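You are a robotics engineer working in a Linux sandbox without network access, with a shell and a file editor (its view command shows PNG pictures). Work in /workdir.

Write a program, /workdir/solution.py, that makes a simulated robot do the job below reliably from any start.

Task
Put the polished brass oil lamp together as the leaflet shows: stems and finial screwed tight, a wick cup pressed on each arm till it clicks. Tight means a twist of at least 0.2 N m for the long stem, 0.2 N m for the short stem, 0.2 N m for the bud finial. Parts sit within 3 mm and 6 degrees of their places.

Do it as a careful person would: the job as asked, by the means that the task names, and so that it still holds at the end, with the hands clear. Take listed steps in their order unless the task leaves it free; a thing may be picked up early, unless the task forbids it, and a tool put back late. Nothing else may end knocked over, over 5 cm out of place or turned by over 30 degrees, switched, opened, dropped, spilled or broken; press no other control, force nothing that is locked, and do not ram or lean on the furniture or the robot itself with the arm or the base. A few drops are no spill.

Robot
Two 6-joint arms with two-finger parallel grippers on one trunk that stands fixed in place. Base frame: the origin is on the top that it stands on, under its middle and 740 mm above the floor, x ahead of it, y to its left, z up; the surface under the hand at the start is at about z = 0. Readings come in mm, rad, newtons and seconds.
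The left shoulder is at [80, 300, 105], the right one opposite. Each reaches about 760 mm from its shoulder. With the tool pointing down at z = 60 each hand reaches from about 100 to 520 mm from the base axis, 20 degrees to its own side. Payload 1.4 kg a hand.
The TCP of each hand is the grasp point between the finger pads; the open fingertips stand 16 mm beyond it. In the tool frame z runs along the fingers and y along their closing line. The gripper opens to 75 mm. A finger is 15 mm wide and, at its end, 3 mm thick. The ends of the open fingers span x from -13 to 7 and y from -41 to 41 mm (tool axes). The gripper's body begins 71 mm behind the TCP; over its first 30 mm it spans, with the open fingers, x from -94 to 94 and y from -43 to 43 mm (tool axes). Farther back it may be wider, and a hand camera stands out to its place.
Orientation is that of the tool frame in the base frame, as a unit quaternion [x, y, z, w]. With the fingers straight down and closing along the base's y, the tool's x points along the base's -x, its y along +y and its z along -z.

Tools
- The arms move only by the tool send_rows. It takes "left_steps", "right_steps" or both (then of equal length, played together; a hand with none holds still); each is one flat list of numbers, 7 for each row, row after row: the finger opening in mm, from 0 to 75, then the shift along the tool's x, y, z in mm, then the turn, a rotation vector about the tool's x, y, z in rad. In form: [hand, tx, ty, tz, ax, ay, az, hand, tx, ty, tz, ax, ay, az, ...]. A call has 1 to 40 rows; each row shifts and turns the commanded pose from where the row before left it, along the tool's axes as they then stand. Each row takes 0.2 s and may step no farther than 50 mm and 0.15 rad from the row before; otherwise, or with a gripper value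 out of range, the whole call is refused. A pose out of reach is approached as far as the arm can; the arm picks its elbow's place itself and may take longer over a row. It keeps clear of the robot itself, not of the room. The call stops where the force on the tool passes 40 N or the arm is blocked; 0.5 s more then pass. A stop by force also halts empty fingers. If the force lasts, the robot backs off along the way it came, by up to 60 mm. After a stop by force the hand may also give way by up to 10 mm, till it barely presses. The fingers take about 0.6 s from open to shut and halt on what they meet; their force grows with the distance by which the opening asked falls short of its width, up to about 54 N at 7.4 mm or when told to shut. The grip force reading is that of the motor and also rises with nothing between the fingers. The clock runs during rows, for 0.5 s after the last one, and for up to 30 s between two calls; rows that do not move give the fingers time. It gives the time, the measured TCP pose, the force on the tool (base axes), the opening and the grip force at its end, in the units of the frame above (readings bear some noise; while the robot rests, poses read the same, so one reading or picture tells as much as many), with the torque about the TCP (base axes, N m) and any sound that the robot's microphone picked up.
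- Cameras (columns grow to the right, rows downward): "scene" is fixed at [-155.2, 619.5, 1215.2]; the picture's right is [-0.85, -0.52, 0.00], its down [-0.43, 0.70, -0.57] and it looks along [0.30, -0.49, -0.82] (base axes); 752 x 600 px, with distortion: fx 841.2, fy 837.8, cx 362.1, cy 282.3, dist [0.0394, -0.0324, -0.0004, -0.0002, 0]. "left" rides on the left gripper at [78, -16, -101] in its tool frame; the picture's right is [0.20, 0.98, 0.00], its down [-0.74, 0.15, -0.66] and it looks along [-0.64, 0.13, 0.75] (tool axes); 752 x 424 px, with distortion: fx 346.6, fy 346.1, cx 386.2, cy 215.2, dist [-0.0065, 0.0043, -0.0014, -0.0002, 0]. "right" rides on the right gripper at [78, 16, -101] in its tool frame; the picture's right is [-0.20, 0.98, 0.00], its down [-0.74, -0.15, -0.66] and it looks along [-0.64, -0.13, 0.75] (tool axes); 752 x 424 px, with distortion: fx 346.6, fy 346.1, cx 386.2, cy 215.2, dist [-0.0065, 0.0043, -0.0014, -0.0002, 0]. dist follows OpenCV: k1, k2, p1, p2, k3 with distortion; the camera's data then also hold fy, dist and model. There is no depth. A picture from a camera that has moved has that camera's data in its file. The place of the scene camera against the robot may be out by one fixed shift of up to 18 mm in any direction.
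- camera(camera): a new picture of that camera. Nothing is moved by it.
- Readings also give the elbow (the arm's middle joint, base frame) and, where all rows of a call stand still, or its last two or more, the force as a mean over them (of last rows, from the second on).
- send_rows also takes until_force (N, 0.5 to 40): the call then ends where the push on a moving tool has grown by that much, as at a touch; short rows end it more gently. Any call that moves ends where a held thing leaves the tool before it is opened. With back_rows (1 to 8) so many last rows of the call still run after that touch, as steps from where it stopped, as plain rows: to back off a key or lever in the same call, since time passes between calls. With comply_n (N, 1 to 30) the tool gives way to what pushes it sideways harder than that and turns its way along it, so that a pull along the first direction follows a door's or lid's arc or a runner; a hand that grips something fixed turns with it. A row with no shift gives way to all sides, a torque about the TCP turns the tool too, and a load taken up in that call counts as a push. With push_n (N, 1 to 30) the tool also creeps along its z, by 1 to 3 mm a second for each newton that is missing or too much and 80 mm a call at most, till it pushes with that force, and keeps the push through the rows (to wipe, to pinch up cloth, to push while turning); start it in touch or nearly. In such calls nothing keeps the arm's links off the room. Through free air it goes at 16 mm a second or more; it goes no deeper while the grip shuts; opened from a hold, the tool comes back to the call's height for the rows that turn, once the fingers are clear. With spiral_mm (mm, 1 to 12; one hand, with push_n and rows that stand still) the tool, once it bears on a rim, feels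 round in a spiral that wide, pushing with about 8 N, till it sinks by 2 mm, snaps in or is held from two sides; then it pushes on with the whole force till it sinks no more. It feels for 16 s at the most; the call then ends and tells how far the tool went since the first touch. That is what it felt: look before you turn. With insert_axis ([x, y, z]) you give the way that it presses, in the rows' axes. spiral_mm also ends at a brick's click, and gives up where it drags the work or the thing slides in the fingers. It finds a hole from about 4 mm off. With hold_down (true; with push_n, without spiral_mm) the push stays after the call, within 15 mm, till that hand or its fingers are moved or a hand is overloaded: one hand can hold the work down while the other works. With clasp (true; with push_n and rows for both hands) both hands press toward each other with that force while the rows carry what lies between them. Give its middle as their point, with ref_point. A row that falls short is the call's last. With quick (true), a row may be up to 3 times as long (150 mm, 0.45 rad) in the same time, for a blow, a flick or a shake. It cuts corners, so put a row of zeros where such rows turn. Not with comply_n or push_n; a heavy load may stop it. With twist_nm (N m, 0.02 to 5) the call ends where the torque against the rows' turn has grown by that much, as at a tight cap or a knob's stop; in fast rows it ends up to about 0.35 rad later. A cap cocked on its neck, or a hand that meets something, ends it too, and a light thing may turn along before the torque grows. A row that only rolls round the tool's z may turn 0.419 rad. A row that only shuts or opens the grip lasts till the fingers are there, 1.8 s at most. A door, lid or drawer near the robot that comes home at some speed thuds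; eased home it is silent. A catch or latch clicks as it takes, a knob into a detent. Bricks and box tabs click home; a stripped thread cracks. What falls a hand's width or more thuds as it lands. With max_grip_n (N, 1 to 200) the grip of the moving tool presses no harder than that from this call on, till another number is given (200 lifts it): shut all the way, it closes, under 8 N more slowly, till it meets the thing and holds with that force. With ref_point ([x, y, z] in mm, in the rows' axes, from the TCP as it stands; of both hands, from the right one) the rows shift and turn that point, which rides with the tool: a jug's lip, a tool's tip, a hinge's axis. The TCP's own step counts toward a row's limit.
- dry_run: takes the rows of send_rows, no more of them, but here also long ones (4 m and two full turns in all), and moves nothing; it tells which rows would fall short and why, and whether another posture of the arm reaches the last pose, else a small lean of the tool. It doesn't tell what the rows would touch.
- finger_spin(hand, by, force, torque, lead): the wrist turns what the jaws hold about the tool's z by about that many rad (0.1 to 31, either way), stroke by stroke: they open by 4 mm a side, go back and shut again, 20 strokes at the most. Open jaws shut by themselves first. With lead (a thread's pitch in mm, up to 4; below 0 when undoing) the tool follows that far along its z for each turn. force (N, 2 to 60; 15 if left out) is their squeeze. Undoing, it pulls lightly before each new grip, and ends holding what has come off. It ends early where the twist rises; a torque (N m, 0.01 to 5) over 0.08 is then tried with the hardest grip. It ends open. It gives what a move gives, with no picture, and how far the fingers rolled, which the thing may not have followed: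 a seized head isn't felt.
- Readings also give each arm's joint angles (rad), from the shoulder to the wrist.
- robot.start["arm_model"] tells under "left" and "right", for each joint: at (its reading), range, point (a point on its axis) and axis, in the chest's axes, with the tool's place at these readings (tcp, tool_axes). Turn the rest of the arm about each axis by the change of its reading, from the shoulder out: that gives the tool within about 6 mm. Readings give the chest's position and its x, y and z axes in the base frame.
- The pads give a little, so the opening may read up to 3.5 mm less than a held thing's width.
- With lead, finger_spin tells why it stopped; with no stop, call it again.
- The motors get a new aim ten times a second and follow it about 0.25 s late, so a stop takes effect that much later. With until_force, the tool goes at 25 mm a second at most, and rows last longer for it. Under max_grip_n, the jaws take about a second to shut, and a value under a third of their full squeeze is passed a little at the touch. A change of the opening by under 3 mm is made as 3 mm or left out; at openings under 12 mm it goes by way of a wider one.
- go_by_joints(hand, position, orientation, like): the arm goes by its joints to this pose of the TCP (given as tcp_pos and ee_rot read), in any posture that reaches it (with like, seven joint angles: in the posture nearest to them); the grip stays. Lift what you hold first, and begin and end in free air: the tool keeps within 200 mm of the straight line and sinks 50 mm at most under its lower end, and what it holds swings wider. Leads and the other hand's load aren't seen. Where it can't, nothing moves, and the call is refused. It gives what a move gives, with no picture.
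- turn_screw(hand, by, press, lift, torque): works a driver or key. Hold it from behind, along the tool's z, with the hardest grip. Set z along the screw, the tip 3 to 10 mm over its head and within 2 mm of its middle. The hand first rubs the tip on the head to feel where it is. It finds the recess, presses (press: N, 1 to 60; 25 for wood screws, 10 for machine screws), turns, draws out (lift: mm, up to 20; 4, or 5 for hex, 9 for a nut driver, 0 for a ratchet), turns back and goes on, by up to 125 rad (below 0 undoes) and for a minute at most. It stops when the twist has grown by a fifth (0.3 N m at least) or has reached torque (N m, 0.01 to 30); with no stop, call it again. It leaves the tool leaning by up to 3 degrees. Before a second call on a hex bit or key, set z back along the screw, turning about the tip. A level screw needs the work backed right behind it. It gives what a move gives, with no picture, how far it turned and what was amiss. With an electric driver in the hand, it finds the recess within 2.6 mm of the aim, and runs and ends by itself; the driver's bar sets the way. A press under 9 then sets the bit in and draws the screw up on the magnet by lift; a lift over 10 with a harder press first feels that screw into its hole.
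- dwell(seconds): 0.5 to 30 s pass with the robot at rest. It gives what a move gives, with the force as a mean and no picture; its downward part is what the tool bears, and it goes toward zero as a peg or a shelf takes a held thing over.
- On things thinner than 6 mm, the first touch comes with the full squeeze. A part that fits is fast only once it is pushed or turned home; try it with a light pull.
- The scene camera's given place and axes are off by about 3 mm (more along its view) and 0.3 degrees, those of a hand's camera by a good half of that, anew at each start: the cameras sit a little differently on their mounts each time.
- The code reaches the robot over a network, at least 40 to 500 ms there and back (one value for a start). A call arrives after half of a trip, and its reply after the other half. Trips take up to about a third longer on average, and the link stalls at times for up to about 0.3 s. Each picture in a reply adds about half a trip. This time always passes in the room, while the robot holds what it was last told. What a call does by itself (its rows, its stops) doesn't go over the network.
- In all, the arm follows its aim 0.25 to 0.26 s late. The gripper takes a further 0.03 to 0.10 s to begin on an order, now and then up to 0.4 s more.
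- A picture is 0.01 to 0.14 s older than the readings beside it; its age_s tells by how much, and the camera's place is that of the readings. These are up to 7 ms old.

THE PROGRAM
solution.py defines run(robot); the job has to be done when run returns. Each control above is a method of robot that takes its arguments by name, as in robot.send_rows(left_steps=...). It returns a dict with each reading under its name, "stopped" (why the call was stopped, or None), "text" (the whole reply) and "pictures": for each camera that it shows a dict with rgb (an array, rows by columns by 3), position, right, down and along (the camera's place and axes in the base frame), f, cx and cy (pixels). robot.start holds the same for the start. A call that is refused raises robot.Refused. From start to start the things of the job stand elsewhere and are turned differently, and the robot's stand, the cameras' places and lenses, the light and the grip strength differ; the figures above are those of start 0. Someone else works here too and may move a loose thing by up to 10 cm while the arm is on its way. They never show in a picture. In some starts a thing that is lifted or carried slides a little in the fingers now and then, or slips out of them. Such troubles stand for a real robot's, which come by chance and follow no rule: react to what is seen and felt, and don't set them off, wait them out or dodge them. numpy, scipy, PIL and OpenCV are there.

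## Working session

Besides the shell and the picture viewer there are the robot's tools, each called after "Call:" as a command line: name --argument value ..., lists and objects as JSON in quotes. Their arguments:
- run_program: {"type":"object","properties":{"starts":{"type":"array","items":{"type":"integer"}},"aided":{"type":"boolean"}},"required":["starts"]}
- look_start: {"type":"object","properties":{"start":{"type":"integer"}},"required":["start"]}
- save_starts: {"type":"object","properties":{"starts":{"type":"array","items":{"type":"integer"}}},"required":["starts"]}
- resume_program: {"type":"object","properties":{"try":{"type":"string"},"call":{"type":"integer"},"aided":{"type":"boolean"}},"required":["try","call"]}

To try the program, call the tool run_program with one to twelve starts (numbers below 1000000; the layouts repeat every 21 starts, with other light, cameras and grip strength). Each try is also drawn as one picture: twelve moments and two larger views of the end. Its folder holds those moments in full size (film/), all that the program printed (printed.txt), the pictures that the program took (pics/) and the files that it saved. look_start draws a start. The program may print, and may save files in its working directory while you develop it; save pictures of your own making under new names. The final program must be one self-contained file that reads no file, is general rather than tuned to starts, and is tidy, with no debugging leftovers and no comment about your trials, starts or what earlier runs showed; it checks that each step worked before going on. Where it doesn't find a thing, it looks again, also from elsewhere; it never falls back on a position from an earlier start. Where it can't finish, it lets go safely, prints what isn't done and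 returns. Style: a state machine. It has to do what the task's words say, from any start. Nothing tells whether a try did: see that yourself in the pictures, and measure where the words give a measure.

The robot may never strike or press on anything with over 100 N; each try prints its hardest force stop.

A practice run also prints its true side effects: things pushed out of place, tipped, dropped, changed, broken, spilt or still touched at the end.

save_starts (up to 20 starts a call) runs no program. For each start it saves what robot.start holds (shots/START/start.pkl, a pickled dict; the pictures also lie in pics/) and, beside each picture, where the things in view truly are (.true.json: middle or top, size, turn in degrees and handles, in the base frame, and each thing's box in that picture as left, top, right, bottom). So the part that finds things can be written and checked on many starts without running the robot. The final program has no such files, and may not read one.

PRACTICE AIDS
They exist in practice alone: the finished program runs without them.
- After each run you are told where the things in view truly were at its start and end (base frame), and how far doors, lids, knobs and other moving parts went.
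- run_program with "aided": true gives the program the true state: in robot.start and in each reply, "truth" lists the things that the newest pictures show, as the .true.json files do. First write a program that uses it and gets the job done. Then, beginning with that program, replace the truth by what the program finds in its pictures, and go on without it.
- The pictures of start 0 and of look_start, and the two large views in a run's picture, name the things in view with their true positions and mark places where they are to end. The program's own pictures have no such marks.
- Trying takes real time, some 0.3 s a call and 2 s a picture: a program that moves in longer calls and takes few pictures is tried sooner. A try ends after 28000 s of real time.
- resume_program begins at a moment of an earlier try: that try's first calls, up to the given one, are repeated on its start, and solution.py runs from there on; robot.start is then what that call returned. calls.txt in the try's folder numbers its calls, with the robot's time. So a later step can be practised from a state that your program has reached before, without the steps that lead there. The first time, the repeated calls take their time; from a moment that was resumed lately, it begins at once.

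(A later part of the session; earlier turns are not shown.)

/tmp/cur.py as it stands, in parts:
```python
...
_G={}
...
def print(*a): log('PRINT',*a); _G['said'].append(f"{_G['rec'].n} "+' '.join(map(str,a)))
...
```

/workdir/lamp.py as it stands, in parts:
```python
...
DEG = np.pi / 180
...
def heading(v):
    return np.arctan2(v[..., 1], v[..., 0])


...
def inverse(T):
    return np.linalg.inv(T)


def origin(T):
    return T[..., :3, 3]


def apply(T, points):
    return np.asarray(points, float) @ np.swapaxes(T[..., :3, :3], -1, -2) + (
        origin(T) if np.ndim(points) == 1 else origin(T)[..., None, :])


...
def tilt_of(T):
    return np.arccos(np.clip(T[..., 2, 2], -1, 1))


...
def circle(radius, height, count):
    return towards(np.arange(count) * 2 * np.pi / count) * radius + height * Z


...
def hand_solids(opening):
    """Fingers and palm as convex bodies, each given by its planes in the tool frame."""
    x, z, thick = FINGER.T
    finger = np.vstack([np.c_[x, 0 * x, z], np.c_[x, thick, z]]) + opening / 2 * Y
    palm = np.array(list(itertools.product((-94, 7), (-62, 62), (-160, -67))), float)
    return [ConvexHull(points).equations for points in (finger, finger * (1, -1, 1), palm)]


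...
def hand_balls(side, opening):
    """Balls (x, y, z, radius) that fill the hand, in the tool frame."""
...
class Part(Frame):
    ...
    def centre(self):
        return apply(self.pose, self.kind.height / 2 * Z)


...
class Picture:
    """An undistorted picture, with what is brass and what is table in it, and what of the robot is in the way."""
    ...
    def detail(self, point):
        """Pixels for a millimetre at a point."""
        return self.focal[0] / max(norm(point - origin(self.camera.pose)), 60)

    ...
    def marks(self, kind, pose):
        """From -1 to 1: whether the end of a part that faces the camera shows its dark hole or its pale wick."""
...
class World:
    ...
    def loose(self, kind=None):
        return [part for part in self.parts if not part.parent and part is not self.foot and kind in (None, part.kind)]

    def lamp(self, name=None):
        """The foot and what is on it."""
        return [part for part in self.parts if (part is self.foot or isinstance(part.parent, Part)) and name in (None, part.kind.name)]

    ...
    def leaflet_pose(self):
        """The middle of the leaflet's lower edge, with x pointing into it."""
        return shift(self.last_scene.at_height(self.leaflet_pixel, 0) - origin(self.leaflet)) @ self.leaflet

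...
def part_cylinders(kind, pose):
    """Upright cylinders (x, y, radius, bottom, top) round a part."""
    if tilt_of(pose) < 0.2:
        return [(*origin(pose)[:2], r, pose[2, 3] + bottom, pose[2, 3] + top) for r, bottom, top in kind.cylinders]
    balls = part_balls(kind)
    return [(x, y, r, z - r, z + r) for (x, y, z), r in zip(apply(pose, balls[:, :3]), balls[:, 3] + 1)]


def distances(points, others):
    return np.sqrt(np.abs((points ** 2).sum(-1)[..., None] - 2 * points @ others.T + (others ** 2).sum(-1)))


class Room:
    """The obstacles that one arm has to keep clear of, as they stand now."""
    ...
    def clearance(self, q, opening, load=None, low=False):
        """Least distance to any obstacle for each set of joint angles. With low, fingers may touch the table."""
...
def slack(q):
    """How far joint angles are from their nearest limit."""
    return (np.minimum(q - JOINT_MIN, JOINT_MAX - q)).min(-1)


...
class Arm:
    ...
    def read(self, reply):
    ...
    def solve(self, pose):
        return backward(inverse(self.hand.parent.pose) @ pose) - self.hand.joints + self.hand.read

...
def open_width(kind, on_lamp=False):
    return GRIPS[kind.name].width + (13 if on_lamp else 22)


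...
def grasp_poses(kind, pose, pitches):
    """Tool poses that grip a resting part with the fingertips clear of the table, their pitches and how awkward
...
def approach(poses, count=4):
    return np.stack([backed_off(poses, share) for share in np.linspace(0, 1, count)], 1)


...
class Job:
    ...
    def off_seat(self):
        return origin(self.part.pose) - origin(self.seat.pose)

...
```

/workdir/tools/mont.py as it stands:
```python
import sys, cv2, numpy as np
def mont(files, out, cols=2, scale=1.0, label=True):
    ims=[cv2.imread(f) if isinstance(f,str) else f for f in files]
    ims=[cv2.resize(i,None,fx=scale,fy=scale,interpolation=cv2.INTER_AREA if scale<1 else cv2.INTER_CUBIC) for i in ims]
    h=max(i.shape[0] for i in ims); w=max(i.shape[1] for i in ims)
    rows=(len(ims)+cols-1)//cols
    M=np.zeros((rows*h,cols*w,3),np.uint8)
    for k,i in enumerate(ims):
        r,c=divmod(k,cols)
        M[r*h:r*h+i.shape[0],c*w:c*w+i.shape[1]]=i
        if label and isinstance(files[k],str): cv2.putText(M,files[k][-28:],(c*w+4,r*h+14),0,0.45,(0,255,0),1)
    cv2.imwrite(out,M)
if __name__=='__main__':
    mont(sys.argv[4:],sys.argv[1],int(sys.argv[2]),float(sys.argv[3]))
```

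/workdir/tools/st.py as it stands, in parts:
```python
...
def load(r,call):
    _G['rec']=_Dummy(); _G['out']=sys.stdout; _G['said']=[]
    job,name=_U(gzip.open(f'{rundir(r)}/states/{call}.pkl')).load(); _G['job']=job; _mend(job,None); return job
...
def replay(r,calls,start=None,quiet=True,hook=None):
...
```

```bash
cd /workdir && cat tools/py; cat tools/env.py 2>/dev/null | head -80; cat tools/st.py | head -40
```

```text
#!/bin/bash
# runs stdin with everything of st.py in scope
(echo "exec(open('/workdir/tools/st.py').read().split('if __name__')[0])"; cat) > /tmp/snip_$$.py; python /tmp/snip_$$.py "$@"; rm /tmp/snip_$$.py
"load(run,call) -> job from a state pickle, with the current src; replay(run,from,to,hook) with that run's own code"
import os; os.environ['OMP_NUM_THREADS']=os.environ['OPENBLAS_NUM_THREADS']='1'
import sys,glob,gzip,pickle,time,io; sys.path[:0]=['/workdir','/workdir/tools']
from mont import mont
_code=''.join(open(f).read().rstrip()+'\n\n\n' for f in sorted(glob.glob('/workdir/src/*.py')))+'OPTS={}\n'+open('/workdir/tools/wrap.py').read()
open('/tmp/cur.py','w').write(_code); exec(compile(_code,'/tmp/cur.py','exec'))
print=_bi.print
def rundir(r):
    r=str(r); return r if r.startswith('/') else '/workdir/runs/'+r if '_' in r else sorted(glob.glob('/workdir/runs/%03d_start%s'%(int(r.split('.')[0]),r.split('.')[1] if '.' in r else '*')))[0]
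class _Dummy:
    n=0; last={}
    class Refused(Exception): pass
def states(r): return sorted(int(f.split('/')[-1][:-4]) for f in glob.glob(rundir(r)+'/states/*.pkl'))
def load(r,call):
    _G['rec']=_Dummy(); _G['out']=sys.stdout; _G['said']=[]
    job,name=_U(gzip.open(f'{rundir(r)}/states/{call}.pkl')).load(); _G['job']=job; _mend(job,None); return job
def draw(pic,parts,notes={}):
    im=pic.rgb[:,:,::-1].astype(np.uint8).copy()
    for b in parts:
        P,n=pic.outline(b.kind,b.pose)
        if not len(P): continue
        h=pic.hidden(P); U=pic.pixels(P); ins=pic.inside(U,0)
        for u,hh in zip(U[ins],h[ins]): im[int(round(u[1])),int(round(u[0]))]=(255,0,0) if hh else (255,255,0)
        if b in notes and ins.any(): cv2.putText(im,notes[b],tuple(int(v) for v in U[ins].max(0)),0,.4,(0,255,0))
    return im
class Player:
    "answers with the logged replies"
    class Refused(Exception): pass
    def __init__(s,r,n,end):
        s.dir=rundir(r); L=pickle.load(open(s.dir+'/log.pkl','rb')); s.n=n; s.end=end; s.first=L[0][2]['n']; s.start=s.last=[e for e in L if e[2]['n']==n and e[0]!='refused'][0][2]
        s.L=[e for e in L[1:] if e[2]['n']>n or e[0]=='refused' and e[2]['n']>=n]
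        fs=sorted((f for f in glob.glob(s.dir+'/pics/*.png') if '/000_' not in f),key=lambda f:int(f.split('/')[-1].split('_')[0])); ns=[e[2]['n'] for e in L if e[0]=='camera']
        s.files=dict(zip(ns,fs[len(fs)-len(ns):]))
    def __getattr__(s,name):
        def g(**kw):
            if not s.L or s.n>=s.end: raise _Stop
            n,k,d=s.L.pop(0)
            if n=='refused': raise s.Refused(d['text'])
            while name=='camera' and n!='camera':
                if 'left_tcp_pos' in d:
```

```bash
cd /workdir && sed -n 41,80p tools/st.py; cat > /tmp/star.py <<'E'
def ballgaps(job,arm,cyl):
    b=hand_balls(arm.side,round(arm.width)); c=apply(arm.hand.pose,b[:,:3])
    across=distances(c[:,:2],cyl[:,:2])-cyl[:,2]
    up=np.maximum(cyl[:,3]-c[:,2:],c[:,2:]-cyl[:,4])
    g=np.where((across>0)&(up>0),np.hypot(across,up),np.maximum(across,up))-b[:,3:]
    i,j=np.unravel_index(g.argmin(),g.shape); return g.min(),i,j
E
grep -nE "STATE fit cup|fit cost" runs/030_start{1,6,9,11}/trace.txt | grep -B1 -E "cost ([3-9]|inf)" | grep cost | cut -c1-80
```

```text
                    for a in _G['job'].arms: a.read(d)
                n,k,d=s.L.pop(0)
            if n=='camera' and name!='camera': s.L.insert(0,(n,k,d)); return s.moved
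            s.n=d['n']; s.last=d
            if n=='camera':
                c=k['camera']; assert c==kw['camera'],(s.n,c); d=dict(d,pictures={c:dict(d['pictures'][c],rgb=cv2.imread(s.files[s.n])[:,:,::-1].copy())})
            else: s.moved=d
            return d
        return g
def replay(r,calls,start=None,quiet=True,hook=None):
    start=max(n for n in states(r) if n<min(calls)) if start is None else start
    _G.update(rec=Player(r,start,max(calls)),out=io.StringIO() if quiet else sys.stdout,said=[],replay=1,cpu=0,f0=0); ims=[]
    def onlook(W,name):
        if _G['rec'].n in calls:
            ims.append(draw(_G['pic'],W.parts,{p:f'{f.score:.2f}/{f.shown:.1f}' for p,f in _G['fits'].items() if f.score})); cv2.putText(ims[-1],f"{_G['rec'].n} {name}",(5,15),0,.5,(255,255,255))
            if hook: hook(W,_G['pic'])
    _G['onlook']=onlook
    job,name=_U(gzip.open(f'{rundir(r)}/states/{start}.pkl')).load(); _G['job']=job; state=getattr(job,name); _G['rec'].moved=job.arm.reply
    try:
        while state: state=job.step(state)
    except _Stop: pass
    return job,ims
def calls(r,a,b,*names):
    "raw readings and truth of a range of calls"
    for n,k,d in pickle.load(open(rundir(r)+'/log.pkl','rb')):
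        if a<=d['n']<=b and n=='send_rows':
            s='left' if 'left_steps' in k else 'right'; q=np.array(d[s+'_joint angles'])[[0,1,3,4,5,6]]-(0,0,0,0,np.pi/2,0); q[[0,4,5]]*=-SIDES[s]
            T=[t for t in d.get('truth',[]) if _NAME.get(t['name']) in names and (t['name']!='wick cup' or norm(np.array(t['centre'])-d[s+'_tcp_pos'])<70)]
            print(d['n'],s[0],len(k[s+'_steps'])//7,' '.join(f'{v:.2f}' for v in q),'F',*[round(v) for v in d[s+'_contact_force']],'w',d[s+'_gripper_width'],*[f"{_NAME[t['name']]} {t['centre'][0]:.0f},{t['centre'][1]:.0f},{t['foot_top_z'][0]:.0f} y{t['yaw']:.0f} t{t['tilt']}" for t in T])
if __name__=='__main__':
    job,ims=replay(sys.argv[1],[int(a) for a in sys.argv[2:] if a.isdigit()],quiet='v' not in sys.argv); mont(ims,'/workdir/my/m1.png',min(2,len(ims)))
runs/030_start1/trace.txt:86: 150 fit cost 1.35
runs/030_start1/trace.txt:116: 201 fit cost 4.68
runs/030_start1/trace.txt:209: 382 fit cost 2.96
runs/030_start1/trace.txt:237: 415 fit cost 3.22
runs/030_start1/trace.txt:540: 982 fit cost 6.62
runs/030_start6/trace.txt:81: 146 fit cost 3.35
runs/030_start6/trace.txt:109: 181 fit cost 1.14
runs/030_start6/trace.txt:133: 214 fit cost 4.77
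runs/030_start6/trace.txt:194: 345 fit cost 1.81
runs/030_start6/trace.txt:221: 385 fit cost 3.37
runs/030_start6/trace.txt:248: 422 fit cost 3.23
runs/030_start6/trace.txt:494: 904 fit cost 3.53
runs/030_start6/trace.txt:529: 966 fit cost 3.27
runs/030_start6/trace.txt:562:1015 fit cost 7.83
runs/030_start6/trace.txt:666:1285 fit cost 7.99
runs/030_start6/trace.txt:740:1427 fit cost inf
runs/030_start6/trace.txt:755:1446 fit cost inf
runs/030_start6/trace.txt:770:1468 fit cost 7.92
runs/030_start6/trace.txt:871:1719 fit cost inf
runs/030_start6/trace.txt:886:1742 fit cost 7.95
runs/030_start9/trace.txt:68: 126 fit cost 3.02
runs/030_start9/trace.txt:92: 156 fit cost 1.29
runs/030_start9/trace.txt:251: 544 fit cost 4.61
runs/030_start9/trace.txt:338: 713 fit cost 2.88
runs/030_start9/trace.txt:362: 744 fit cost 3.27
runs/030_start9/trace.txt:691:1365 fit cost inf
runs/030_start9/trace.txt:706:1390 fit cost 7.81
runs/030_start11/trace.txt:70: 120 fit cost 1.31
runs/030_start11/trace.txt:109: 183 fit cost 4.56
runs/030_start11/trace.txt:193: 362 fit cost 2.10
runs/030_start11/trace.txt:218: 396 fit cost 3.48
runs/030_start11/trace.txt:538: 995 fit cost inf
runs/030_start11/trace.txt:553:1016 fit cost 7.93
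```

```bash
cd /workdir && cp -r src /tmp/src030 && tools/py <<'E'
exec(open('/tmp/star.py').read())
def rep(job,tag):
    w=job.world; arm=job.arm; star=w.lamp('star')[0]
    cyl=np.array([c for p in w.lamp() if p.kind.name in('star','finial','short') for c in part_cylinders(p.kind,p.pose)])
    g=ballgaps(job,arm,cyl)
    out=[]
    for h,r in ((0,42.4),(12,42.4)):
        P=apply(inverse(arm.hand.pose)@star.pose,circle(r,h,120))
        d=np.min([(P@s[:,:3].T+s[:,3]).max(1) for s in hand_solids(round(arm.width))],0); i=d.argmin()
        out.append((round(d[i],1),P[i]))
    print(tag,'ball gap %.1f ball %d cyl %d'%g,out,'off',job.off_seat(),'F',arm.force,'w',arm.width)
for r,cs in (('30.6',[1099,1126,1142,1151]),('30.1',[998,1003,1008]),('30.9',[1398,1403,1404,1405]),('30.11',[1024,1030,1031,1032,1036])):
    replay(r,range(cs[0],cs[-1]+1) if r!='30.6' else cs,hook=lambda W,p:rep(_G['job'],(r,_G['rec'].n)))
E
```

```text
('30.6', 1099) ball gap 1.4 ball 23 cyl 4 [(np.float64(-1.7), array([-34.8, -23.5, -16.5])), (np.float64(-2.5), array([-43.1, -23.4, -25.1]))] off [ 1.1  1.2 13.5] F [3.2 5.3 2.7] w 35.3
('30.6', 1126) ball gap 1.7 ball 23 cyl 4 [(np.float64(-1.6), array([-36.3, -22.7, -15.6])), (np.float64(-1.9), array([-43.5, -24.1, -25.3]))] off [ 1.6  1.  13. ] F [5.6 4.5 4.8] w 35.3
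('30.6', 1142) ball gap 2.5 ball 21 cyl 4 [(np.float64(-0.9), array([-28.6, -22.8,  -7.8])), (np.float64(-1.6), array([-37.1, -22.7, -16.4]))] off [ 0.9  3.6 24.1] F [-2.6  0.8 -2.5] w 35.3
('30.6', 1151) ball gap 1.2 ball 23 cyl 4 [(np.float64(-2.1), array([-35.5, -22.3, -15.5])), (np.float64(-2.6), array([-42.7, -23.6, -25.2]))] off [ 1.5  0.7 13.8] F [1.1 3.1 0.3] w 35.3
('30.1', 1004) ball gap 1.8 ball 21 cyl 2 [(np.float64(-2.2), array([-30.3, -21.3, -10.3])), (np.float64(-2.7), array([-37.7, -22.9, -19.9]))] off [ 0.2 -1.  23.4] F [-1.1  0.4 -1.8] w 35.4
('30.1', 1005) ball gap 1.8 ball 21 cyl 2 [(np.float64(-2.3), array([-30. , -21.5, -10.1])), (np.float64(-2.5), array([-37.3, -23.1, -19.7]))] off [ 0.6 -0.8 23. ] F [-1.1  0.4 -1.8] w 35.4
('30.9', 1402) ball gap 1.7 ball 23 cyl 0 [(np.float64(-1.6), array([-35.5, -22.7, -15. ])), (np.float64(-1.5), array([-43.2, -24.2, -24.4]))] off [ 0.5 -0.  12.4] F [-1.6 -0.2 -1.5] w 35.3
('30.9', 1403) ball gap 2.1 ball 23 cyl 0 [(np.float64(-1.2), array([-35.7, -22.9, -14.6])), (np.float64(-1.2), array([-43.3, -24.4, -24. ]))] off [ 0.8 -0.  12.5] F [-1.6 -0.2 -1.5] w 35.3
('30.11', 1027) ball gap 3.4 ball 23 cyl 0 [(np.float64(-1.3), array([-37. , -22.7, -15.9])), (np.float64(-1.1), array([-44.9, -24.4, -25. ]))] off [-0.1  1.  12.9] F [ 0.6  1.6 -0.3] w 35.0
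('30.11', 1028) ball gap 4.0 ball 23 cyl 0 [(np.float64(-0.8), array([-37.4, -23.1, -15.6])), (np.float64(-0.5), array([-45.3, -24.8, -24.8]))] off [ 0.5  1.4 12.7] F [ 0.6  1.6 -0.3] w 35.0
('30.11', 1036) ball gap 3.3 ball 23 cyl 0 [(np.float64(-1.2), array([-37.1, -23.4, -16.9])), (np.float64(-1.0), array([-46.1, -23.6, -24.8]))] off [ 0.5 -0.3 12.1] F [-1.1 -0.3 -0.4] w 35.0
```

```bash
cd /workdir && python tools/st.py 30.6 1126 1127
```

```text
(no output)
```

View /workdir/my/m1.png

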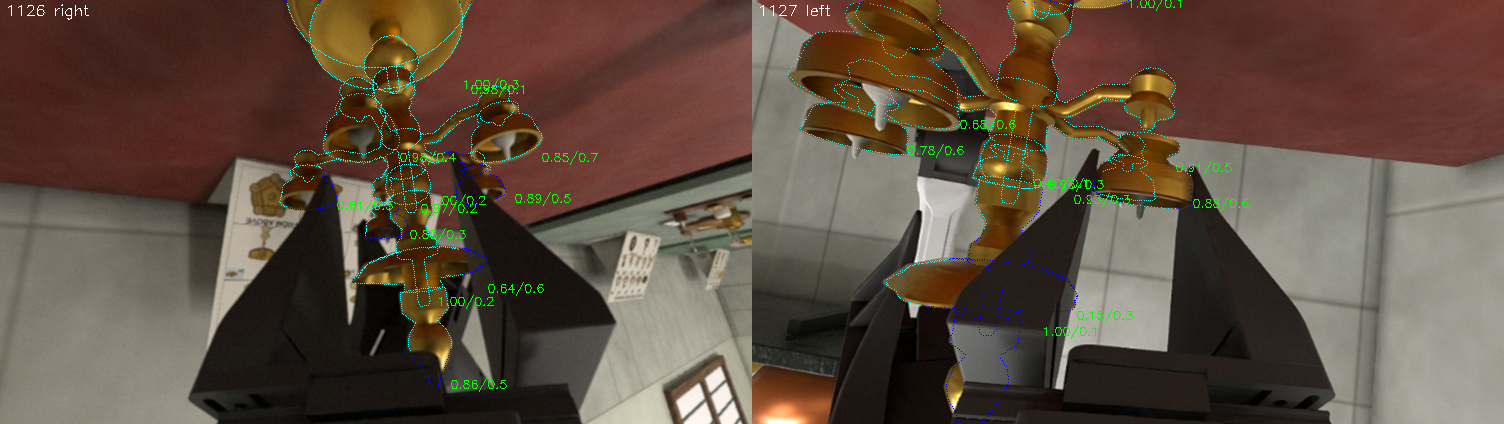

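```bash
cd /workdir && cat > tools/why.py <<'E'
def why(job,part,top=3):
    kind=part.kind
    poses,pitches,awk=grasp_poses(kind,part.pose,None)
    for arm in job.arms:
        room=Room(arm,[part],alone=True)
        q=arm.solve(approach(poses)); sp=slack(q).min(1); ok=np.flatnonzero(sp>0.04)
        print(arm.side,'poses',len(poses),'reachable',len(ok),'best slack %.2f'%sp.max())
        if len(ok):
            gap=room.clearance(q[ok].reshape(-1,6),open_width(kind)-11,None,True).reshape(len(ok),-1).min(1)
            for i in np.argsort(-gap)[:top]: print('   gap %.1f slack %.2f pitch %d awk %.1f'%(gap[i],sp[ok[i]],pitches[ok[i]],awk[ok[i]]),'z',(poses[ok[i]][:3,2]*10).round())
def listing(job):
    w=job.world
    print([(p.kind.name+('' if p.sure else '?'),*p.centre[:2].round().astype(int).tolist(),round(tilt_of(p.pose)/DEG)) for p in w.loose()],'leads',[l[:2].round().tolist() for l in w.leads],'leaflet',origin(w.leaflet_pose()),round(heading(w.leaflet[:3,0])/DEG),'site',job.site)
E
tools/py <<'E'
exec(open('/workdir/tools/why.py').read())
for r,c in (('30.3',590),('30.5',76),('30.5',150),('30.20',538)):
    job=load(r,c); print(r,c); listing(job); why(job,job.part)
E
tools/tr 30.5 95 128 f | cut -c1-150 | grep -v STATE.choose; tools/tr 30.8 1 80 f | cut -c1-150 | grep -E "dish|foot is|slide|leads" | head -30
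```

```text
30.3 590
[('star', 298, 521, 0), ('cup', 294, -200, 0), ('finial', 290, -350, 93), ('cup', 369, -247, 0), ('cup', 408, -184, 0), ('cup', 497, -276, 0), ('cup', 153, 178, 0), ('short', 615, 492, 92)] leads [] leaflet [576.3 246.8   0. ] -2 site None
left poses 226 reachable 13 best slack 1.03
   gap -12.5 slack 0.26 pitch -45 awk 0.8 z [ 7. -3. -7.]
   gap -17.2 slack 0.46 pitch -45 awk 0.2 z [ 7. -2. -7.]
   gap -22.7 slack 0.60 pitch -45 awk 0.0 z [ 7. -1. -7.]
right poses 226 reachable 0 best slack -0.22
30.5 76
[('ring', 298, -279, 0), ('cup?', 160, -141, 0), ('dish', 500, 512, 0), ('long', 625, 323, 92), ('finial?', 246, 206, 94), ('cup', 203, 50, 0), ('star', 432, 295, 0), ('finial?', 376, 4, 94), ('finial', 341, -69, 93), ('large', 430, 92, 0), ('short', 455, -14, 92), ('cup?', 145, -140, 0), ('cup', 76, -52, 0), ('cup?', 229, -64, 0), ('small', 647, 193, 0)] leads [] leaflet [585.2 -42.7   0. ] -48 site [245.  20.   0.]
left poses 226 reachable 150 best slack 0.57
   gap -4.1 slack 0.40 pitch -125 awk 1.8 z [ 4.  4. -8.]
   gap -4.1 slack 0.27 pitch 55 awk 1.8 z [ 2. -7. -7.]
   gap -4.1 slack 0.21 pitch -55 awk 1.8 z [ 2. -7. -7.]
right poses 226 reachable 51 best slack 0.92
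   gap -4.0 slack 0.64 pitch 135 awk 1.8 z [ 4.  6. -7.]
   gap -4.0 slack 0.63 pitch 131 awk 1.8 z [ 4.  5. -7.]
   gap -4.0 slack 0.63 pitch 128 awk 1.8 z [ 4.  5. -8.]
30.5 150
[('ring', 299, -280, 0), ('cup?', 160, -141, 0), ('dish', 500, 511, 0), ('long', 625, 323, 92), ('finial?', 246, 206, 94), ('cup', 516, 174, 0), ('star', 433, 294, 0), ('finial', 342, -69, 94), ('large', 430, 91, 0), ('short', 455, -14, 92), ('cup?', 145, -140, 0), ('cup', 77, -52, 0), ('small', 646, 193, 0), ('cup', 515, 73, 0), ('cup', 265, -151, 0)] leads [] leaflet [585.7 -43.3   0. ] -48 site [245.  20.   0.]
left poses 226 reachable 149 best slack 0.57
   gap -3.1 slack 0.42 pitch -125 awk 3.1 z [ 5.  4. -7.]
   gap -3.3 slack 0.55 pitch -115 awk 3.1 z [ 5.  3. -8.]
   gap -3.5 slack 0.10 pitch -55 awk 3.1 z [ 3. -7. -7.]
right poses 226 reachable 52 best slack 0.92
   gap -3.2 slack 0.58 pitch 135 awk 3.1 z [ 5.  6. -6.]
   gap -3.3 slack 0.57 pitch 131 awk 3.1 z [ 5.  5. -7.]
   gap -3.3 slack 0.57 pitch 128 awk 3.1 z [ 5.  5. -7.]
30.20 538
[('cup', 345, 292, 0), ('cup', 122, 45, 0), ('cup', 92, 113, 0), ('cup', 88, -139, 0), ('finial', -16, -107, 94), ('cup', 165, -280, 0)] leads [] leaflet [579.5 -37.    0. ] -45 site None
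left poses 226 reachable 98 best slack 0.56
   gap 4.5 slack 0.12 pitch -125 awk 1.8 z [-6.  1. -8.]
   gap 3.2 slack 0.23 pitch 145 awk 1.8 z [-8. -1. -6.]
   gap 1.0 slack 0.18 pitch -115 awk 0.8 z [-4.  1. -9.]
right poses 226 reachable 68 best slack 0.49
   gap 9.6 slack 0.23 pitch -95 awk 3.1 z [-2.  5. -8.]
   gap 9.2 slack 0.16 pitch -75 awk 1.8 z [ 1.  5. -9.]
   gap 9.0 slack 0.21 pitch 105 awk 1.8 z [-3.  3. -9.]
 100 look l n=3 | cup 0.94/1.0 err [0.7 0.5 -0.3] tilt 0/0 | foot 0.00/0.0 err [-0.9 -0.6 -0.7] tilt 0/0
 100 STATE make_room cup t=
 100 STATE pick finial t=
 100 indirect 2.89 []
 100 grasp finial [376.3 4.4 12.8] left 125 0.50 False lean -0.00
 103 look l n=7 +cup -finial? | foot 0.00/0.0 err [-0.7 -0.7 -0.7] tilt 0/0
 103 PRINT pick: the bud finial is not where it was seen
 103 STATE recover finial t=
 104 STATE make_room finial t=300.6
 104 STATE pick cup t=300.6
 104 indirect 2.14 []
 104 grasp cup [366.2 5.7 10.7] left 25 0.46 False lean 0.00
 106 look l n=6 | cup 0.86/1.0 err [0. -0.1 -0.3] tilt 0/0 | foot 0.00/0.0 err [-0.6 -0.5 -0.7] tilt 0/0
 108 look l n=5 | cup 0.89/1.0 err [0. 0. -0.2] tilt 0/0 | foot 0.00/0.0 err [-0.6 -0.4 -0.7] tilt 0/0
 111 look l n=5 | cup 0.84/1.0 err [-0. 0. -0.3] tilt 0/0 | foot 0.00/0.0 err [-0.6 -0.4 -0.7] tilt 0/0
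 115 look l n=6 | cup 0.94/0.7 err [0.8 -0.1 -0.9] tilt 0/0 | foot 0.00/0.0 err [-0.6 -0.4 -0.7] tilt 0/0
 115 STATE put_down cup t=
 115 put down [515. 75. 0.] 1.73
 118 look l n=4 | cup 0.93/0.7 err [1.8 0.5 -1.9] tilt 1/1 | foot 0.00/0.0 err [-0.4 -0.3 -0.7] tilt 0/0
 123 look l n=3 | cup 1.00/1.0 err [2. 0.1 -0.3] tilt 0/0 | foot 0.00/0.0 err [0.1 -0.1 -0.7] tilt 0/0
 123 STATE make_room cup t=
 123 STATE pick finial t=
 123 indirect inf []
 123 PRINT pick: the bud finial cannot be gripped where it lies
 123 STATE recover finial t=
 124 STATE make_room finial t=332.2
 124 STATE pick cup t=332.2
 124 indirect 1.84 []
 124 grasp cup [229.1 -64.1 10.6] left 25 0.09 False lean 0.00
 127 look l n=6 +cup -cup? | foot 0.00/0.0 err [0.1 -0.1 -0.7] tilt 0/0
 127 PRINT pick: the wick cup is not where it was seen
 127 STATE recover cup t=
 128 STATE make_room cup t=342.0
 128 STATE pick finial t=342.0
 128 indirect inf []
 128 PRINT pick: the bud finial cannot be gripped where it lies
 128 STATE recover finial t=342.0
 1 look s n=13 +foot,ring,dish,star?,cup?,cup?,finial?,large?,cup?,short?,long?,large?,small? | foot 0.83/0.8 err [6.7 6.8 -0.5] tilt 0/0
 8 look s n=12 leads=1 | foot 0.98/0.8 err [5.4 5.8 -0.5] tilt 0/0
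 11 look s n=11 leads=2 | foot 0.74/0.3 err [5.3 4.8 -0.5] tilt 0/0
 14 look r n=4 +cup? leads=1 | foot 0.61/0.9 err [13. 5.2 -0.5] tilt 0/0
 18 look l n=3 -large? leads=2 | foot 0.70/0.9 err [10.3 4.9 -0.5] tilt 0/0
 20 look l n=3 +large?,long -long? leads=1 | foot 0.00/0.0 err [9.2 5.1 -0.5] tilt 0/0
 22 look l n=3 leads=1 | foot 0.79/0.2 err [7.4 3.8 -0.5] tilt 0/0
 24 look l n=2 +star? -star? leads=1 | foot 0.53/0.1 err [7.4 3.8 -0.5] tilt 0/0
 26 look l n=3 leads=1 | foot 1.00/0.0 err [5.2 3.2 -0.5] tilt 0/0
 29 look r n=5 +star,short,large? -short?,star? leads=1 | foot 0.50/0.1 err [3.3 1.6 -0.5] tilt 0/0
 32 look l n=2 leads=1 | foot 0.61/0.2 err [3. 1.8 -0.6] tilt 0/0
 34 look l n=3 leads=1 | foot 0.91/0.6 err [2.9 1.7 -0.5] tilt 0/0
 35 look l n=3 leads=1 | foot 0.91/0.6 err [2.9 1.6 -0.5] tilt 0/0
 38 look r n=2 +small -small? leads=1 | foot 0.00/0.0 err [1.2 -0.3 -0.5] tilt 0/0
 42 look r n=5 +finial,cup,cup? -large? leads=1 | foot 0.00/0.0 err [1.1 0.5 -0.5] tilt 0/0
 45 look r n=6 +cup? -finial leads=1 | foot 0.57/0.0 err [0.4 0.9 -0.5] tilt 0/0
 48 look r n=5 leads=1 | foot 0.00/0.0 err [0. 2. -0.6] tilt 0/0
 51 look r n=2 +cup -cup?,cup? leads=1 | foot 0.00/0.0 err [0.2 1.4 -0.6] tilt 0/0
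 53 look r n=3 -cup? leads=1 | foot 0.00/0.0 err [0.1 1.4 -0.6] tilt 0/0
 56 look r n=2 leads=1 | foot 0.00/0.0 err [0.1 1. -0.6] tilt 0/0
 59 look r n=3 leads=1 | foot 0.00/0.0 err [0.1 1. -0.6] tilt 0/0
 61 look r n=4 +cup -cup? leads=1 | foot 0.00/0.0 err [-0.8 2.9 -0.6] tilt 0/0
 64 look r n=3 +finial -finial? leads=1 | foot 0.00/0.0 err [-1.4 3.2 -0.6] tilt 0/0
 64 STATE slide_foot t=
 68 look l n=5 leads=1 | foot 0.88/0.1 err [-1.9 3.6 -0.6] tilt 0/0
 68 PRINT slide_foot: the foot is not where it was seen
 69 STATE slide_foot t=180.4
 70 look l n=5 leads=1 | foot 0.86/0.1 err [-1.9 3.6 -0.6] tilt 0/0
 70 PRINT slide_foot: the foot is not where it was seen
 71 STATE slide_foot t=181.9
```

```bash
cd /workdir && grep -nE "[-+,]dish" runs/030_start8/trace.txt | cut -c1-140 | head -8; grep -E "STATE" runs/030_start8/trace.txt | tail -8; tools/tr 30.5 1 76 f | cut -c1-100 | sed 's/| foot.*//' | head -40 | paste - - | cut -c1-200; python tools/st.py 30.8 14 18 22 34
```

```text
2:   1    look s n=13 +foot,ring,dish,star?,cup?,cup?,finial?,large?,cup?,short?,long?,large?,small? | foot 0.83/0.8 err [ 6.7  6.8 -0.5] ti
  84 STATE choose  t= cpu=32
  84 STATE pick dish t= cpu=32
  96 STATE fit dish t= cpu=32
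 111 STATE lower dish t=248.4 cpu=33
 114 STATE step_back dish t=253.9 cpu=33
 115 STATE check dish t=255.8 cpu=33
 117 STATE choose  t= cpu=34
1055 STATE finish  t= cpu=128
 1 look s n=9 +foot?,ring,star?,cup?,cup?,short?,finial?,cup?,small? leads=3	 8 look s n=9 +dish,long leads=2
 11 look s n=12 +finial? leads=2	 11 STATE take_stock t=
 12 look s n=12 leads=2	 15 look r n=5 +cup,large? leads=2
 18 look l n=2 leads=1	 22 look r n=7 +finial?,large? -large? leads=1
 24 look r n=4 +star -star? leads=2	 28 look l n=7 +foot -foot? leads=1 
 32 look r n=7 +finial? -cup? leads=1 	 36 look l n=4 +finial? 
 39 look r n=4 -large? leads=2 	 42 look r n=6 +cup?,finial,small? -finial?,finial? leads=1 
 44 look r n=5 +large 	 48 look l n=8 +short? -short? 
 51 look l n=5 +short -small?,short? 	 54 look r n=5 
 56 look r n=6 +cup? 	 58 look r n=5 
 61 look l n=5 	 63 look l n=4 
 64 look l n=4 	 67 look r n=6 +cup,cup? -cup?,cup? 
 70 look l n=2 +small -small? 	 73 look r n=6 
 76 look l n=7 -finial? 	 76 STATE make_room t=
 76 STATE pick finial t=	 76 indirect inf []
 76 PRINT pick: the bud finial cannot be gripped where it lies	 76 STATE recover finial t=
```

View /workdir/my/m1.png

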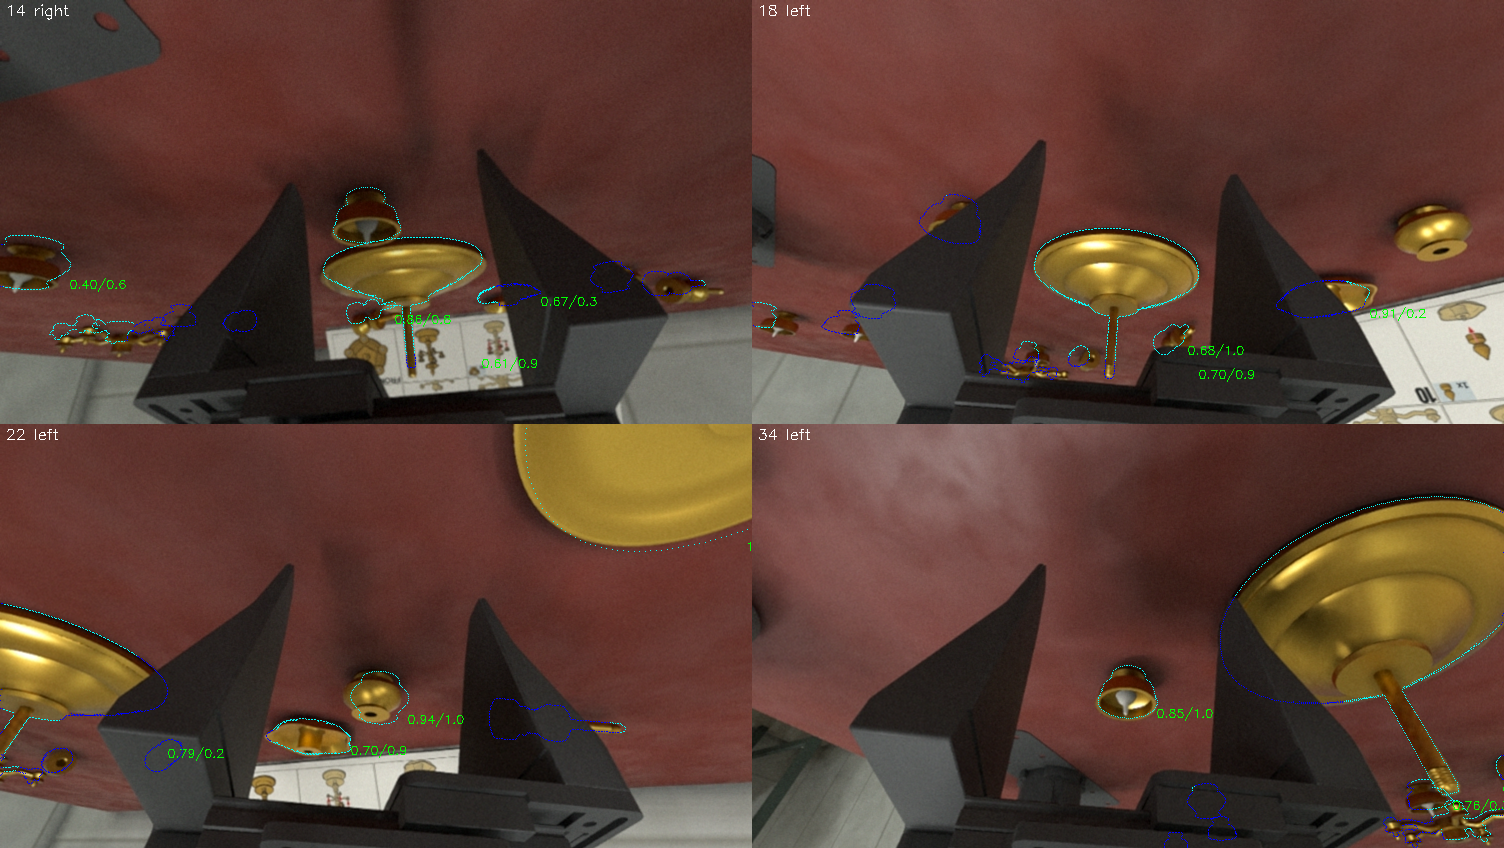

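```bash
cd /workdir && cat src/d_vision.py
```

```text
# ------------------------------------------------------------------------------------------------------ vision

# score: share of the visible outline that lies on an edge; shown: share of the outline that is visible;
# twist, information and pull describe the part's shift and turn against the camera, about the point centre.
Fit = namedtuple("Fit", "score shown centre twist information pull")
NO_FIT = Fit(0.0, 0.0, None, None, None, None)


def sample(image, pixels):
    flat = np.ascontiguousarray(pixels, np.float32).reshape(len(pixels), -1, 2)
    values = cv2.remap(image, flat, None, cv2.INTER_LINEAR, borderMode=cv2.BORDER_REPLICATE)
    return values.reshape(pixels.shape[:-1] + image.shape[2:])


def disc(radius):
    return cv2.getStructuringElement(cv2.MORPH_ELLIPSE, (2 * int(radius) + 1,) * 2)


def grown(mask, radius):
    return cv2.dilate(mask.astype(np.uint8), disc(radius)) > 0


def shrunk(mask, radius):
    return cv2.erode(mask.astype(np.uint8), disc(radius)) > 0


def filled(polygons, shape):
    mask = np.zeros(shape, np.uint8)
    for polygon in polygons:
        cv2.fillConvexPoly(mask, np.round(polygon * 16).astype(np.int32), 255, cv2.LINE_8, 4)
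    return mask


def moved_by(T, fit):
    return shift(fit.twist[:3]) @ about(fit.centre, turn(fit.twist[3:])) @ T


class Picture:
    """An undistorted picture, with what is brass and what is table in it, and what of the robot is in the way."""

    def __init__(self, data, camera, hands):
        self.camera, self.hands = camera, hands
        self.focal, self.middle = np.array([data["f"], data.get("fy", data["f"])]), np.array([data["cx"], data["cy"]])
        self.shape = data["rgb"].shape[:2]
        lens = np.array([[self.focal[0], 0, self.middle[0]], [0, self.focal[1], self.middle[1]], [0, 0, 1]])
        maps = cv2.initUndistortRectifyMap(lens, np.array(data.get("dist", np.zeros(5)), float), None, lens,
                                           self.shape[::-1], cv2.CV_32FC1)
        self.rgb = cv2.remap(data["rgb"].astype(np.float32), *maps, cv2.INTER_CUBIC,
                             borderMode=cv2.BORDER_REPLICATE).clip(0, 255)
        red, green, blue = cv2.split(cv2.GaussianBlur(self.rgb, (0, 0), 0.7))
        gold = (green - blue) / (green + blue + 6)
        self.brass = np.clip((gold - 0.17) / 0.22, 0, 1) * (red > 0.95 * green)
        gleam = (green > 190) & (cv2.morphologyEx(green, cv2.MORPH_TOPHAT, np.ones((13, 13))) > 20)
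        self.brass[gleam & grown(self.brass > 0.8, 5)] = 1
        self.redness = (red - green) / (red + green + 6)
        self.table = (self.redness > 0.115) & (gold < 0.2)

    def pixels(self, points):
        return self._project(apply(inverse(self.camera.pose), points))

    def _project(self, local):
        return local[..., :2] / np.maximum(local[..., 2:], 1e-3) * self.focal + self.middle

    def inside(self, pixels, border=3):
        return ((pixels >= border) & (pixels < np.array(self.shape[::-1]) - 1 - border)).all(-1)

    def at_height(self, pixel, height):
        """The point that a pixel shows if it lies at this height."""
        eye = self.camera.pose
        ray = eye[:3, :3] @ np.r_[(pixel - self.middle) / self.focal, 1]
        return origin(eye) + ray * (height - eye[2, 3]) / min(ray[2], -1e-3)

    def detail(self, point):
        """Pixels for a millimetre at a point."""
        return self.focal[0] / max(norm(point - origin(self.camera.pose)), 60)

    def hidden(self, points, slack=1.5):
        """Which points lie outside the picture or behind the robot."""
        eye = origin(self.camera.pose)
        rays = points - eye
        nearest = eye + rays * np.clip(-rays[:, :2] @ eye[:2] / (norm(rays[:, :2]) ** 2 + 1e-9), 0, 1)[:, None]
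        hidden = ~self.inside(self.pixels(points)) | (norm(nearest[:, :2]) < STAND[2, 2]) & (nearest[:, 2] < STAND[2, 4])
        for hand in self.hands:
            own = hand.camera is self.camera
            to_tool = inverse(hand.pose)
            start, ends = apply(to_tool, eye), apply(to_tool, points)
            for planes in hand_solids(hand.opening):
                room = (slack if own else 2 * slack) - planes[:, :3] @ start - planes[:, 3]
                rate = (ends - start) @ planes[:, :3].T + 1e-9
                enter = np.where(rate < 0, room / rate, 0).max(1, initial=0)
                hidden |= enter < np.where(rate > 0, room / rate, 1).min(1, initial=1)
            if not own:
                centres, radii = link_balls(forward(hand.joints)[1])
                balls = hand_balls(hand.side, hand.opening)
                balls = balls[balls[:, 2] < -100]
                centres = np.vstack([apply(hand.parent.pose, centres), apply(hand.pose, balls[:, :3])]) - eye
                along = np.clip(unit(rays) @ centres.T, 0, norm(rays)[:, None])
                gaps = norm(unit(rays)[:, None] * along[..., None] - centres)
                hidden |= (gaps < np.r_[radii, balls[:, 3]]).any(1)
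        return hidden

    def hulls(self, kind, pose):
        """For each convex piece the corners of its outline: in the part's frame and as pixels."""
        to_camera = inverse(self.camera.pose) @ pose
        found = []
        for piece in kind.pieces:
            local = piece @ to_camera[:3, :3].T + to_camera[:3, 3]
            ahead = local[:, 2] > 12
            if ahead.sum() >= 4:
                pixels = self._project(local[ahead])
                corners = cv2.convexHull(pixels.astype(np.float32), returnPoints=False)[:, 0]
                found.append((piece[ahead][corners], pixels[corners]))
        return found

    def cover(self, parts):
        return filled([pixels for part in parts for _, pixels in self.hulls(part.kind, part.pose)], self.shape)

    def outline(self, kind, pose):
        """Points of a part's outline in the world, and the outward direction of each in the picture."""
        hulls = self.hulls(kind, pose)
        step = np.clip(1.3 * self.detail(origin(pose)), 1.5, 4)
        points, normals = [np.zeros((0, 3))], [np.zeros((0, 2))]
        for corners, pixels in hulls:
            sides = np.roll(pixels, -1, 0) - pixels
            ends = np.cumsum(norm(sides))
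            at = np.arange(step / 2, ends[-1], max(step, ends[-1] / 400))
            side = np.searchsorted(ends, at)
            back = ((ends[side] - at) / norm(sides[side]))[:, None]
            points.append(corners[side] * back + np.roll(corners, -1, 0)[side] * (1 - back))
            normals.append(unit(sides[side, ::-1] * (1, -1)))
        points, normals = apply(pose, np.vstack(points)), np.vstack(normals)
        if len(points):
            beside = self.pixels(points) + 2.2 * normals
            outer = (sample(filled([pixels for _, pixels in hulls], self.shape), beside) < 100) | ~self.inside(beside, 0)
            points, normals = points[outer], normals[outer]
        return points, normals

    def edges(self, pixels, normals, reach):
        """How far along each normal the brass ends; nan where it doesn't within reach."""
        steps = np.arange(-np.ceil(reach) - 1.5, np.ceil(reach) + 1.6, 0.5)
        brass = sample(self.brass, pixels[:, None] + steps[:, None] * normals[:, None])
        drop = (brass[:, :-6] + brass[:, 2:-4] - brass[:, 4:-2] - brass[:, 6:]) / 2
        best = (drop * (1 - 0.3 * (steps[3:-3] / reach) ** 2)).argmax(1)
        offsets = steps[3:-3][best]
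        for _ in range(2):
            across = (offsets[:, None] + np.linspace(-2, 2, 9))[..., None]
            colours = np.sqrt(sample(self.rgb, pixels[:, None] + across * normals[:, None]) + 4)
            change = colours[:, 0] - colours[:, -1]
            share = np.einsum("nkc,nc->nk", colours - colours[:, -1:], change) / (norm(change)[:, None] ** 2 + 1e-3)
            offsets = offsets + np.clip(0.65 * (share.clip(0, 1).sum(1) - 4.5), -0.7, 0.7)
        return np.where(drop[np.arange(len(best)), best] > 0.25, offsets, np.nan)

    def _slopes(self, points, centre):
        """How the pixels of points follow a shift and a turn about centre."""
        eye = self.camera.pose
        local = apply(inverse(eye), points)
        rows = eye[:3, :2].T - local[:, :2, None] / local[:, 2:, None] * eye[:3, 2]
        rows = rows * self.focal[:, None] / local[:, 2:, None]
        return np.concatenate([rows, np.cross((points - centre)[:, None], rows)], -1)

    def _best_shift(self, pixels, normals, spread, tolerance):
        """The shift of a whole outline, likely under the covariance spread, that puts it best on the edges."""
        span = [np.arange(-np.ceil(s), np.ceil(s) + 1) * tolerance for s in 3.5 * np.sqrt(np.diag(spread)) / tolerance]
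        shifts = np.stack(grid(*span), -1)
        some = slice(None, None, 1 + len(pixels) // 100)
        at, across = pixels[some] + shifts[:, None], tolerance * normals[some]
        contrast = (sample(self.brass, at - across) - sample(self.brass, at + across)).mean(1)
        return shifts[np.argmax(contrast - 0.01 * (shifts @ np.linalg.inv(spread) * shifts).sum(1))]

    def fit(self, kind, pose, cov, others=None):
        """Fits a part's outline, given the covariance of its pose against the camera and what others cover."""
        centre = apply(pose, kind.height / 2 * Z)
        detail = self.detail(centre)
        points, normals = self.outline(kind, pose)
        if len(points) < 12:
            return NO_FIT
        shown = ~self.hidden(points)
        if others is not None:
            shown &= sample(others, self.pixels(points) + 2.5 * normals) == 0
        if shown.sum() < 12:
            return NO_FIT
        points, normals = points[shown], normals[shown]

        slopes = self._slopes(points, centre)
        common = slopes.mean(0)
        spread = common @ cov @ common.T + np.eye(2)
        bending = np.einsum("ni,nij->nj", normals, slopes - common)
        reach = np.clip(2.5 * np.sqrt((bending @ cov * bending).sum(1).mean()), 2.5, 25)
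        tolerance = max(1.5, reach / 3, np.sqrt(spread.max()) / 10)
        twist = cov @ common.T @ np.linalg.solve(spread, self._best_shift(self.pixels(points), normals, spread, tolerance))

        noise = np.hypot(0.4, 0.15 * detail)
        for reach in np.r_[np.geomspace(reach + tolerance, 2.5, 4), 2.5]:
            now = apply(shift(twist[:3]) @ about(centre, turn(twist[3:])), points)
            visible = ~self.hidden(now)
            offsets = self.edges(self.pixels(now), normals, reach)
            found = np.isfinite(offsets) & visible
            rows = np.einsum("ni,nij->nj", normals[found], self._slopes(now[found], centre + twist[:3]))
            wanted = offsets[found] + rows @ twist
            for width in (reach, reach / 2, max(2 * noise, reach / 4)):
                weights = 0.2 / max(noise, width / 3) ** 2 / (1 + ((wanted - rows @ twist) / width) ** 2) ** 2
                information, pull = rows.T * weights @ rows, rows.T * weights @ wanted
                twist = cov @ np.linalg.solve(np.eye(6) + information @ cov, pull)
        if visible.sum() < 12:
            return NO_FIT
        score = (np.abs(wanted - rows @ twist) < 3 * noise).sum() / visible.sum()

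        sight = centre - origin(self.camera.pose)
        floor = np.diag([(0.1 + 0.2 / detail) ** 2] * 3 + [0.004 ** 2] * 3)
        floor[:3, :3] += np.outer(sight, sight) * ((0.15 + 0.4 / detail) / (2 * kind.radius)) ** 2
        damping = np.linalg.inv(np.eye(6) + information @ floor)
        return Fit(score, shown.mean() * visible.mean(), centre, twist, damping @ information, damping @ pull)

    def marks(self, kind, pose):
        """From -1 to 1: whether the end of a part that faces the camera shows its dark hole or its pale wick."""
        facing = unit(origin(self.camera.pose) - origin(pose)) @ pose[:3, 2]
        wick = kind.name == "cup" and facing > 0
        points = apply(pose, circle(2, 17 if wick else kind.height * (facing > 0), 6))
        if abs(facing) < 0.35 or facing > 0 and (kind.screwed or kind.name == "foot") or self.hidden(points).any():
            return 0.4 * (kind.screwed or kind.name == "foot")
        around = sample(self.rgb, self.pixels(points.mean(0) + circle(8.5, 0, 8) @ pose[:3, :3].T))
        _, green, blue = sample(self.rgb, self.pixels(points)).T
        if wick:
            return np.clip((np.median(blue / (green + 5)) - 0.62) / 0.12, -1, 1)
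        return np.clip((0.68 - green.min() / (np.median(around[:, 1]) + 1)) / 0.2, -1, 1)

    def recognise(self, blob, others, kinds, dropped):
        """The part on the table that explains a blob of brass best, as (quality, kind, pose, shown). Only the
        kinds that have been dropped are likely to lie in an unusual way."""
        rows, columns = np.nonzero(blob)
        middle = np.array([columns.mean(), rows.mean()])
        half = 1.1 * max(np.ptp(rows), np.ptp(columns)) + 8
        zoom = 48 / half
        window = np.stack(np.meshgrid(np.arange(96), np.arange(96)), -1) / zoom + middle - half
        free = others == 0
        mine, brass, table = (sample(m.astype(np.float32), window)
                              for m in (blob, blob | (self.brass > 0.5) & free, self.table & ~blob & free))
        guesses = []
        for kind in kinds:
            for rest in kind.rests:
                lying = 0.1 < rest.tilt < 3
                for yaw in np.arange(24) * 15 * DEG if lying else [0] if kind.round else np.arange(12) * 6 * DEG:
                    pose = shift(rest.height * Z) @ spin("z", yaw) @ spin("y", rest.tilt)
                    balance = apply(pose, kind.balance * Z)
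                    place = self.at_height(middle, balance[2])
                    if not 0.6 < kind.size * self.detail(place) / (half - 8) < 3.5 - 1.5 * (not lying):
                        break
                    pose = shift(place - balance) @ pose
                    shape = filled([(p - middle + half) * zoom for _, p in self.hulls(kind, pose)], (96, 96))
                    left, top, width, height = cv2.boundingRect(shape)
                    if not width:
                        continue
                    shape = cv2.GaussianBlur(shape, (3, 3), 0)[top:top + height, left:left + width] / np.float32(255)
                    own, both, wrong = (cv2.matchTemplate(m, shape ** 2, cv2.TM_CCORR) for m in (mine, brass, table))
                    unseen = (shape ** 2).sum() - both - wrong
                    _, overlap, _, at = cv2.minMaxLoc(both / (both + mine.sum() - own + wrong + 0.2 * unseen))
                    found = self.at_height(middle + (np.array(at) - (left, top)) / zoom, balance[2])
                    pose = shift(found - place) @ pose
                    odd = 0 if rest is kind.usual_rest else 0.01 if kind in dropped else 0.13
                    guesses.append((overlap - odd, overlap, odd, (kind, rest), pose))
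        best, tried = (0.0, None, None, 0.0), Counter()
        for _, overlap, odd, (kind, rest), pose in sorted(guesses, key=lambda guess: -guess[0]):
            tried[kind, rest] += 1
            if overlap < 0.3 or len(tried) > 7 or tried[kind, rest] > (4 if kind in dropped else 2) or odd > 1.1 - best[0]:
                continue
            for wide in (1.0, 0.4):
                fit = self.fit(kind, pose, np.diag([4 * wide, 4 * wide, 2, 0.02, 0.02, 0.12 * wide]) ** 2, others)
                if fit.score > 0:
                    pose = moved_by(pose, fit)
            quality = (fit.score + np.sqrt(overlap)) / 2 + 0.1 * self.marks(kind, pose) - odd
            if quality > best[0]:
                best = (quality, kind, pose, fit.shown)
        return best
```

```bash
cd /workdir && grep -E "[-+,]large" runs/030_start8/trace.txt | sed 's/| foot.*//' | head -24 | paste - - ; tools/py <<'E'
exec(open('/workdir/tools/why.py').read())
listing(load('30.8',117))
_rec=Picture.recognise
def rec(self,*a):
    r=_rec(self,*a)
    if r[1]: print('   ',_G['rec'].n,'rec %.2f'%r[0],r[1].name,origin(r[2]),'shown %.2f px %.0f marks %.1f'%(r[3],self.detail(origin(r[2]))*r[1].size,self.marks(r[1],r[2])))
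    return r
Picture.recognise=rec
job,ims=replay('30.8',[119,121,123,125,127,129,130,131,132,133,134,135],start=117)
mont(ims[:4],'/workdir/my/m1.png',2)
E
```

```text
   1    look s n=13 +foot,ring,dish,star?,cup?,cup?,finial?,large?,cup?,short?,long?,large?,small? 	  18    look l n=3 -large? leads=2 
  20    look l n=3 +large?,long -long? leads=1 	  29    look r n=5 +star,short,large? -short?,star? leads=1 
  42    look r n=5 +finial,cup,cup? -large? leads=1 	
[('ring', 463, -595, 0), ('cup?', 207, -164, 0), ('large?', 448, 58, 0), ('long', 524, 172, 92), ('star', 502, -46, 0), ('short', 489, -225, 92), ('large?', 433, 50, 0), ('small', 111, 39, 0), ('cup', 191, -391, 0), ('cup?', 90, -554, 0), ('cup', 182, -508, 0), ('cup', 408, -450, 0), ('finial', 478, -419, 93)] leads [[309.0, 898.0]] leaflet [ 576.3 -113.7    0. ] -1 site None
    120 rec 1.02 cup [ 104.6 -563.6    0. ] shown 0.66 px 23 marks 1.0
    126 rec 0.88 cup [ 198.  -159.4    1. ] shown 0.54 px 56 marks 1.0
```

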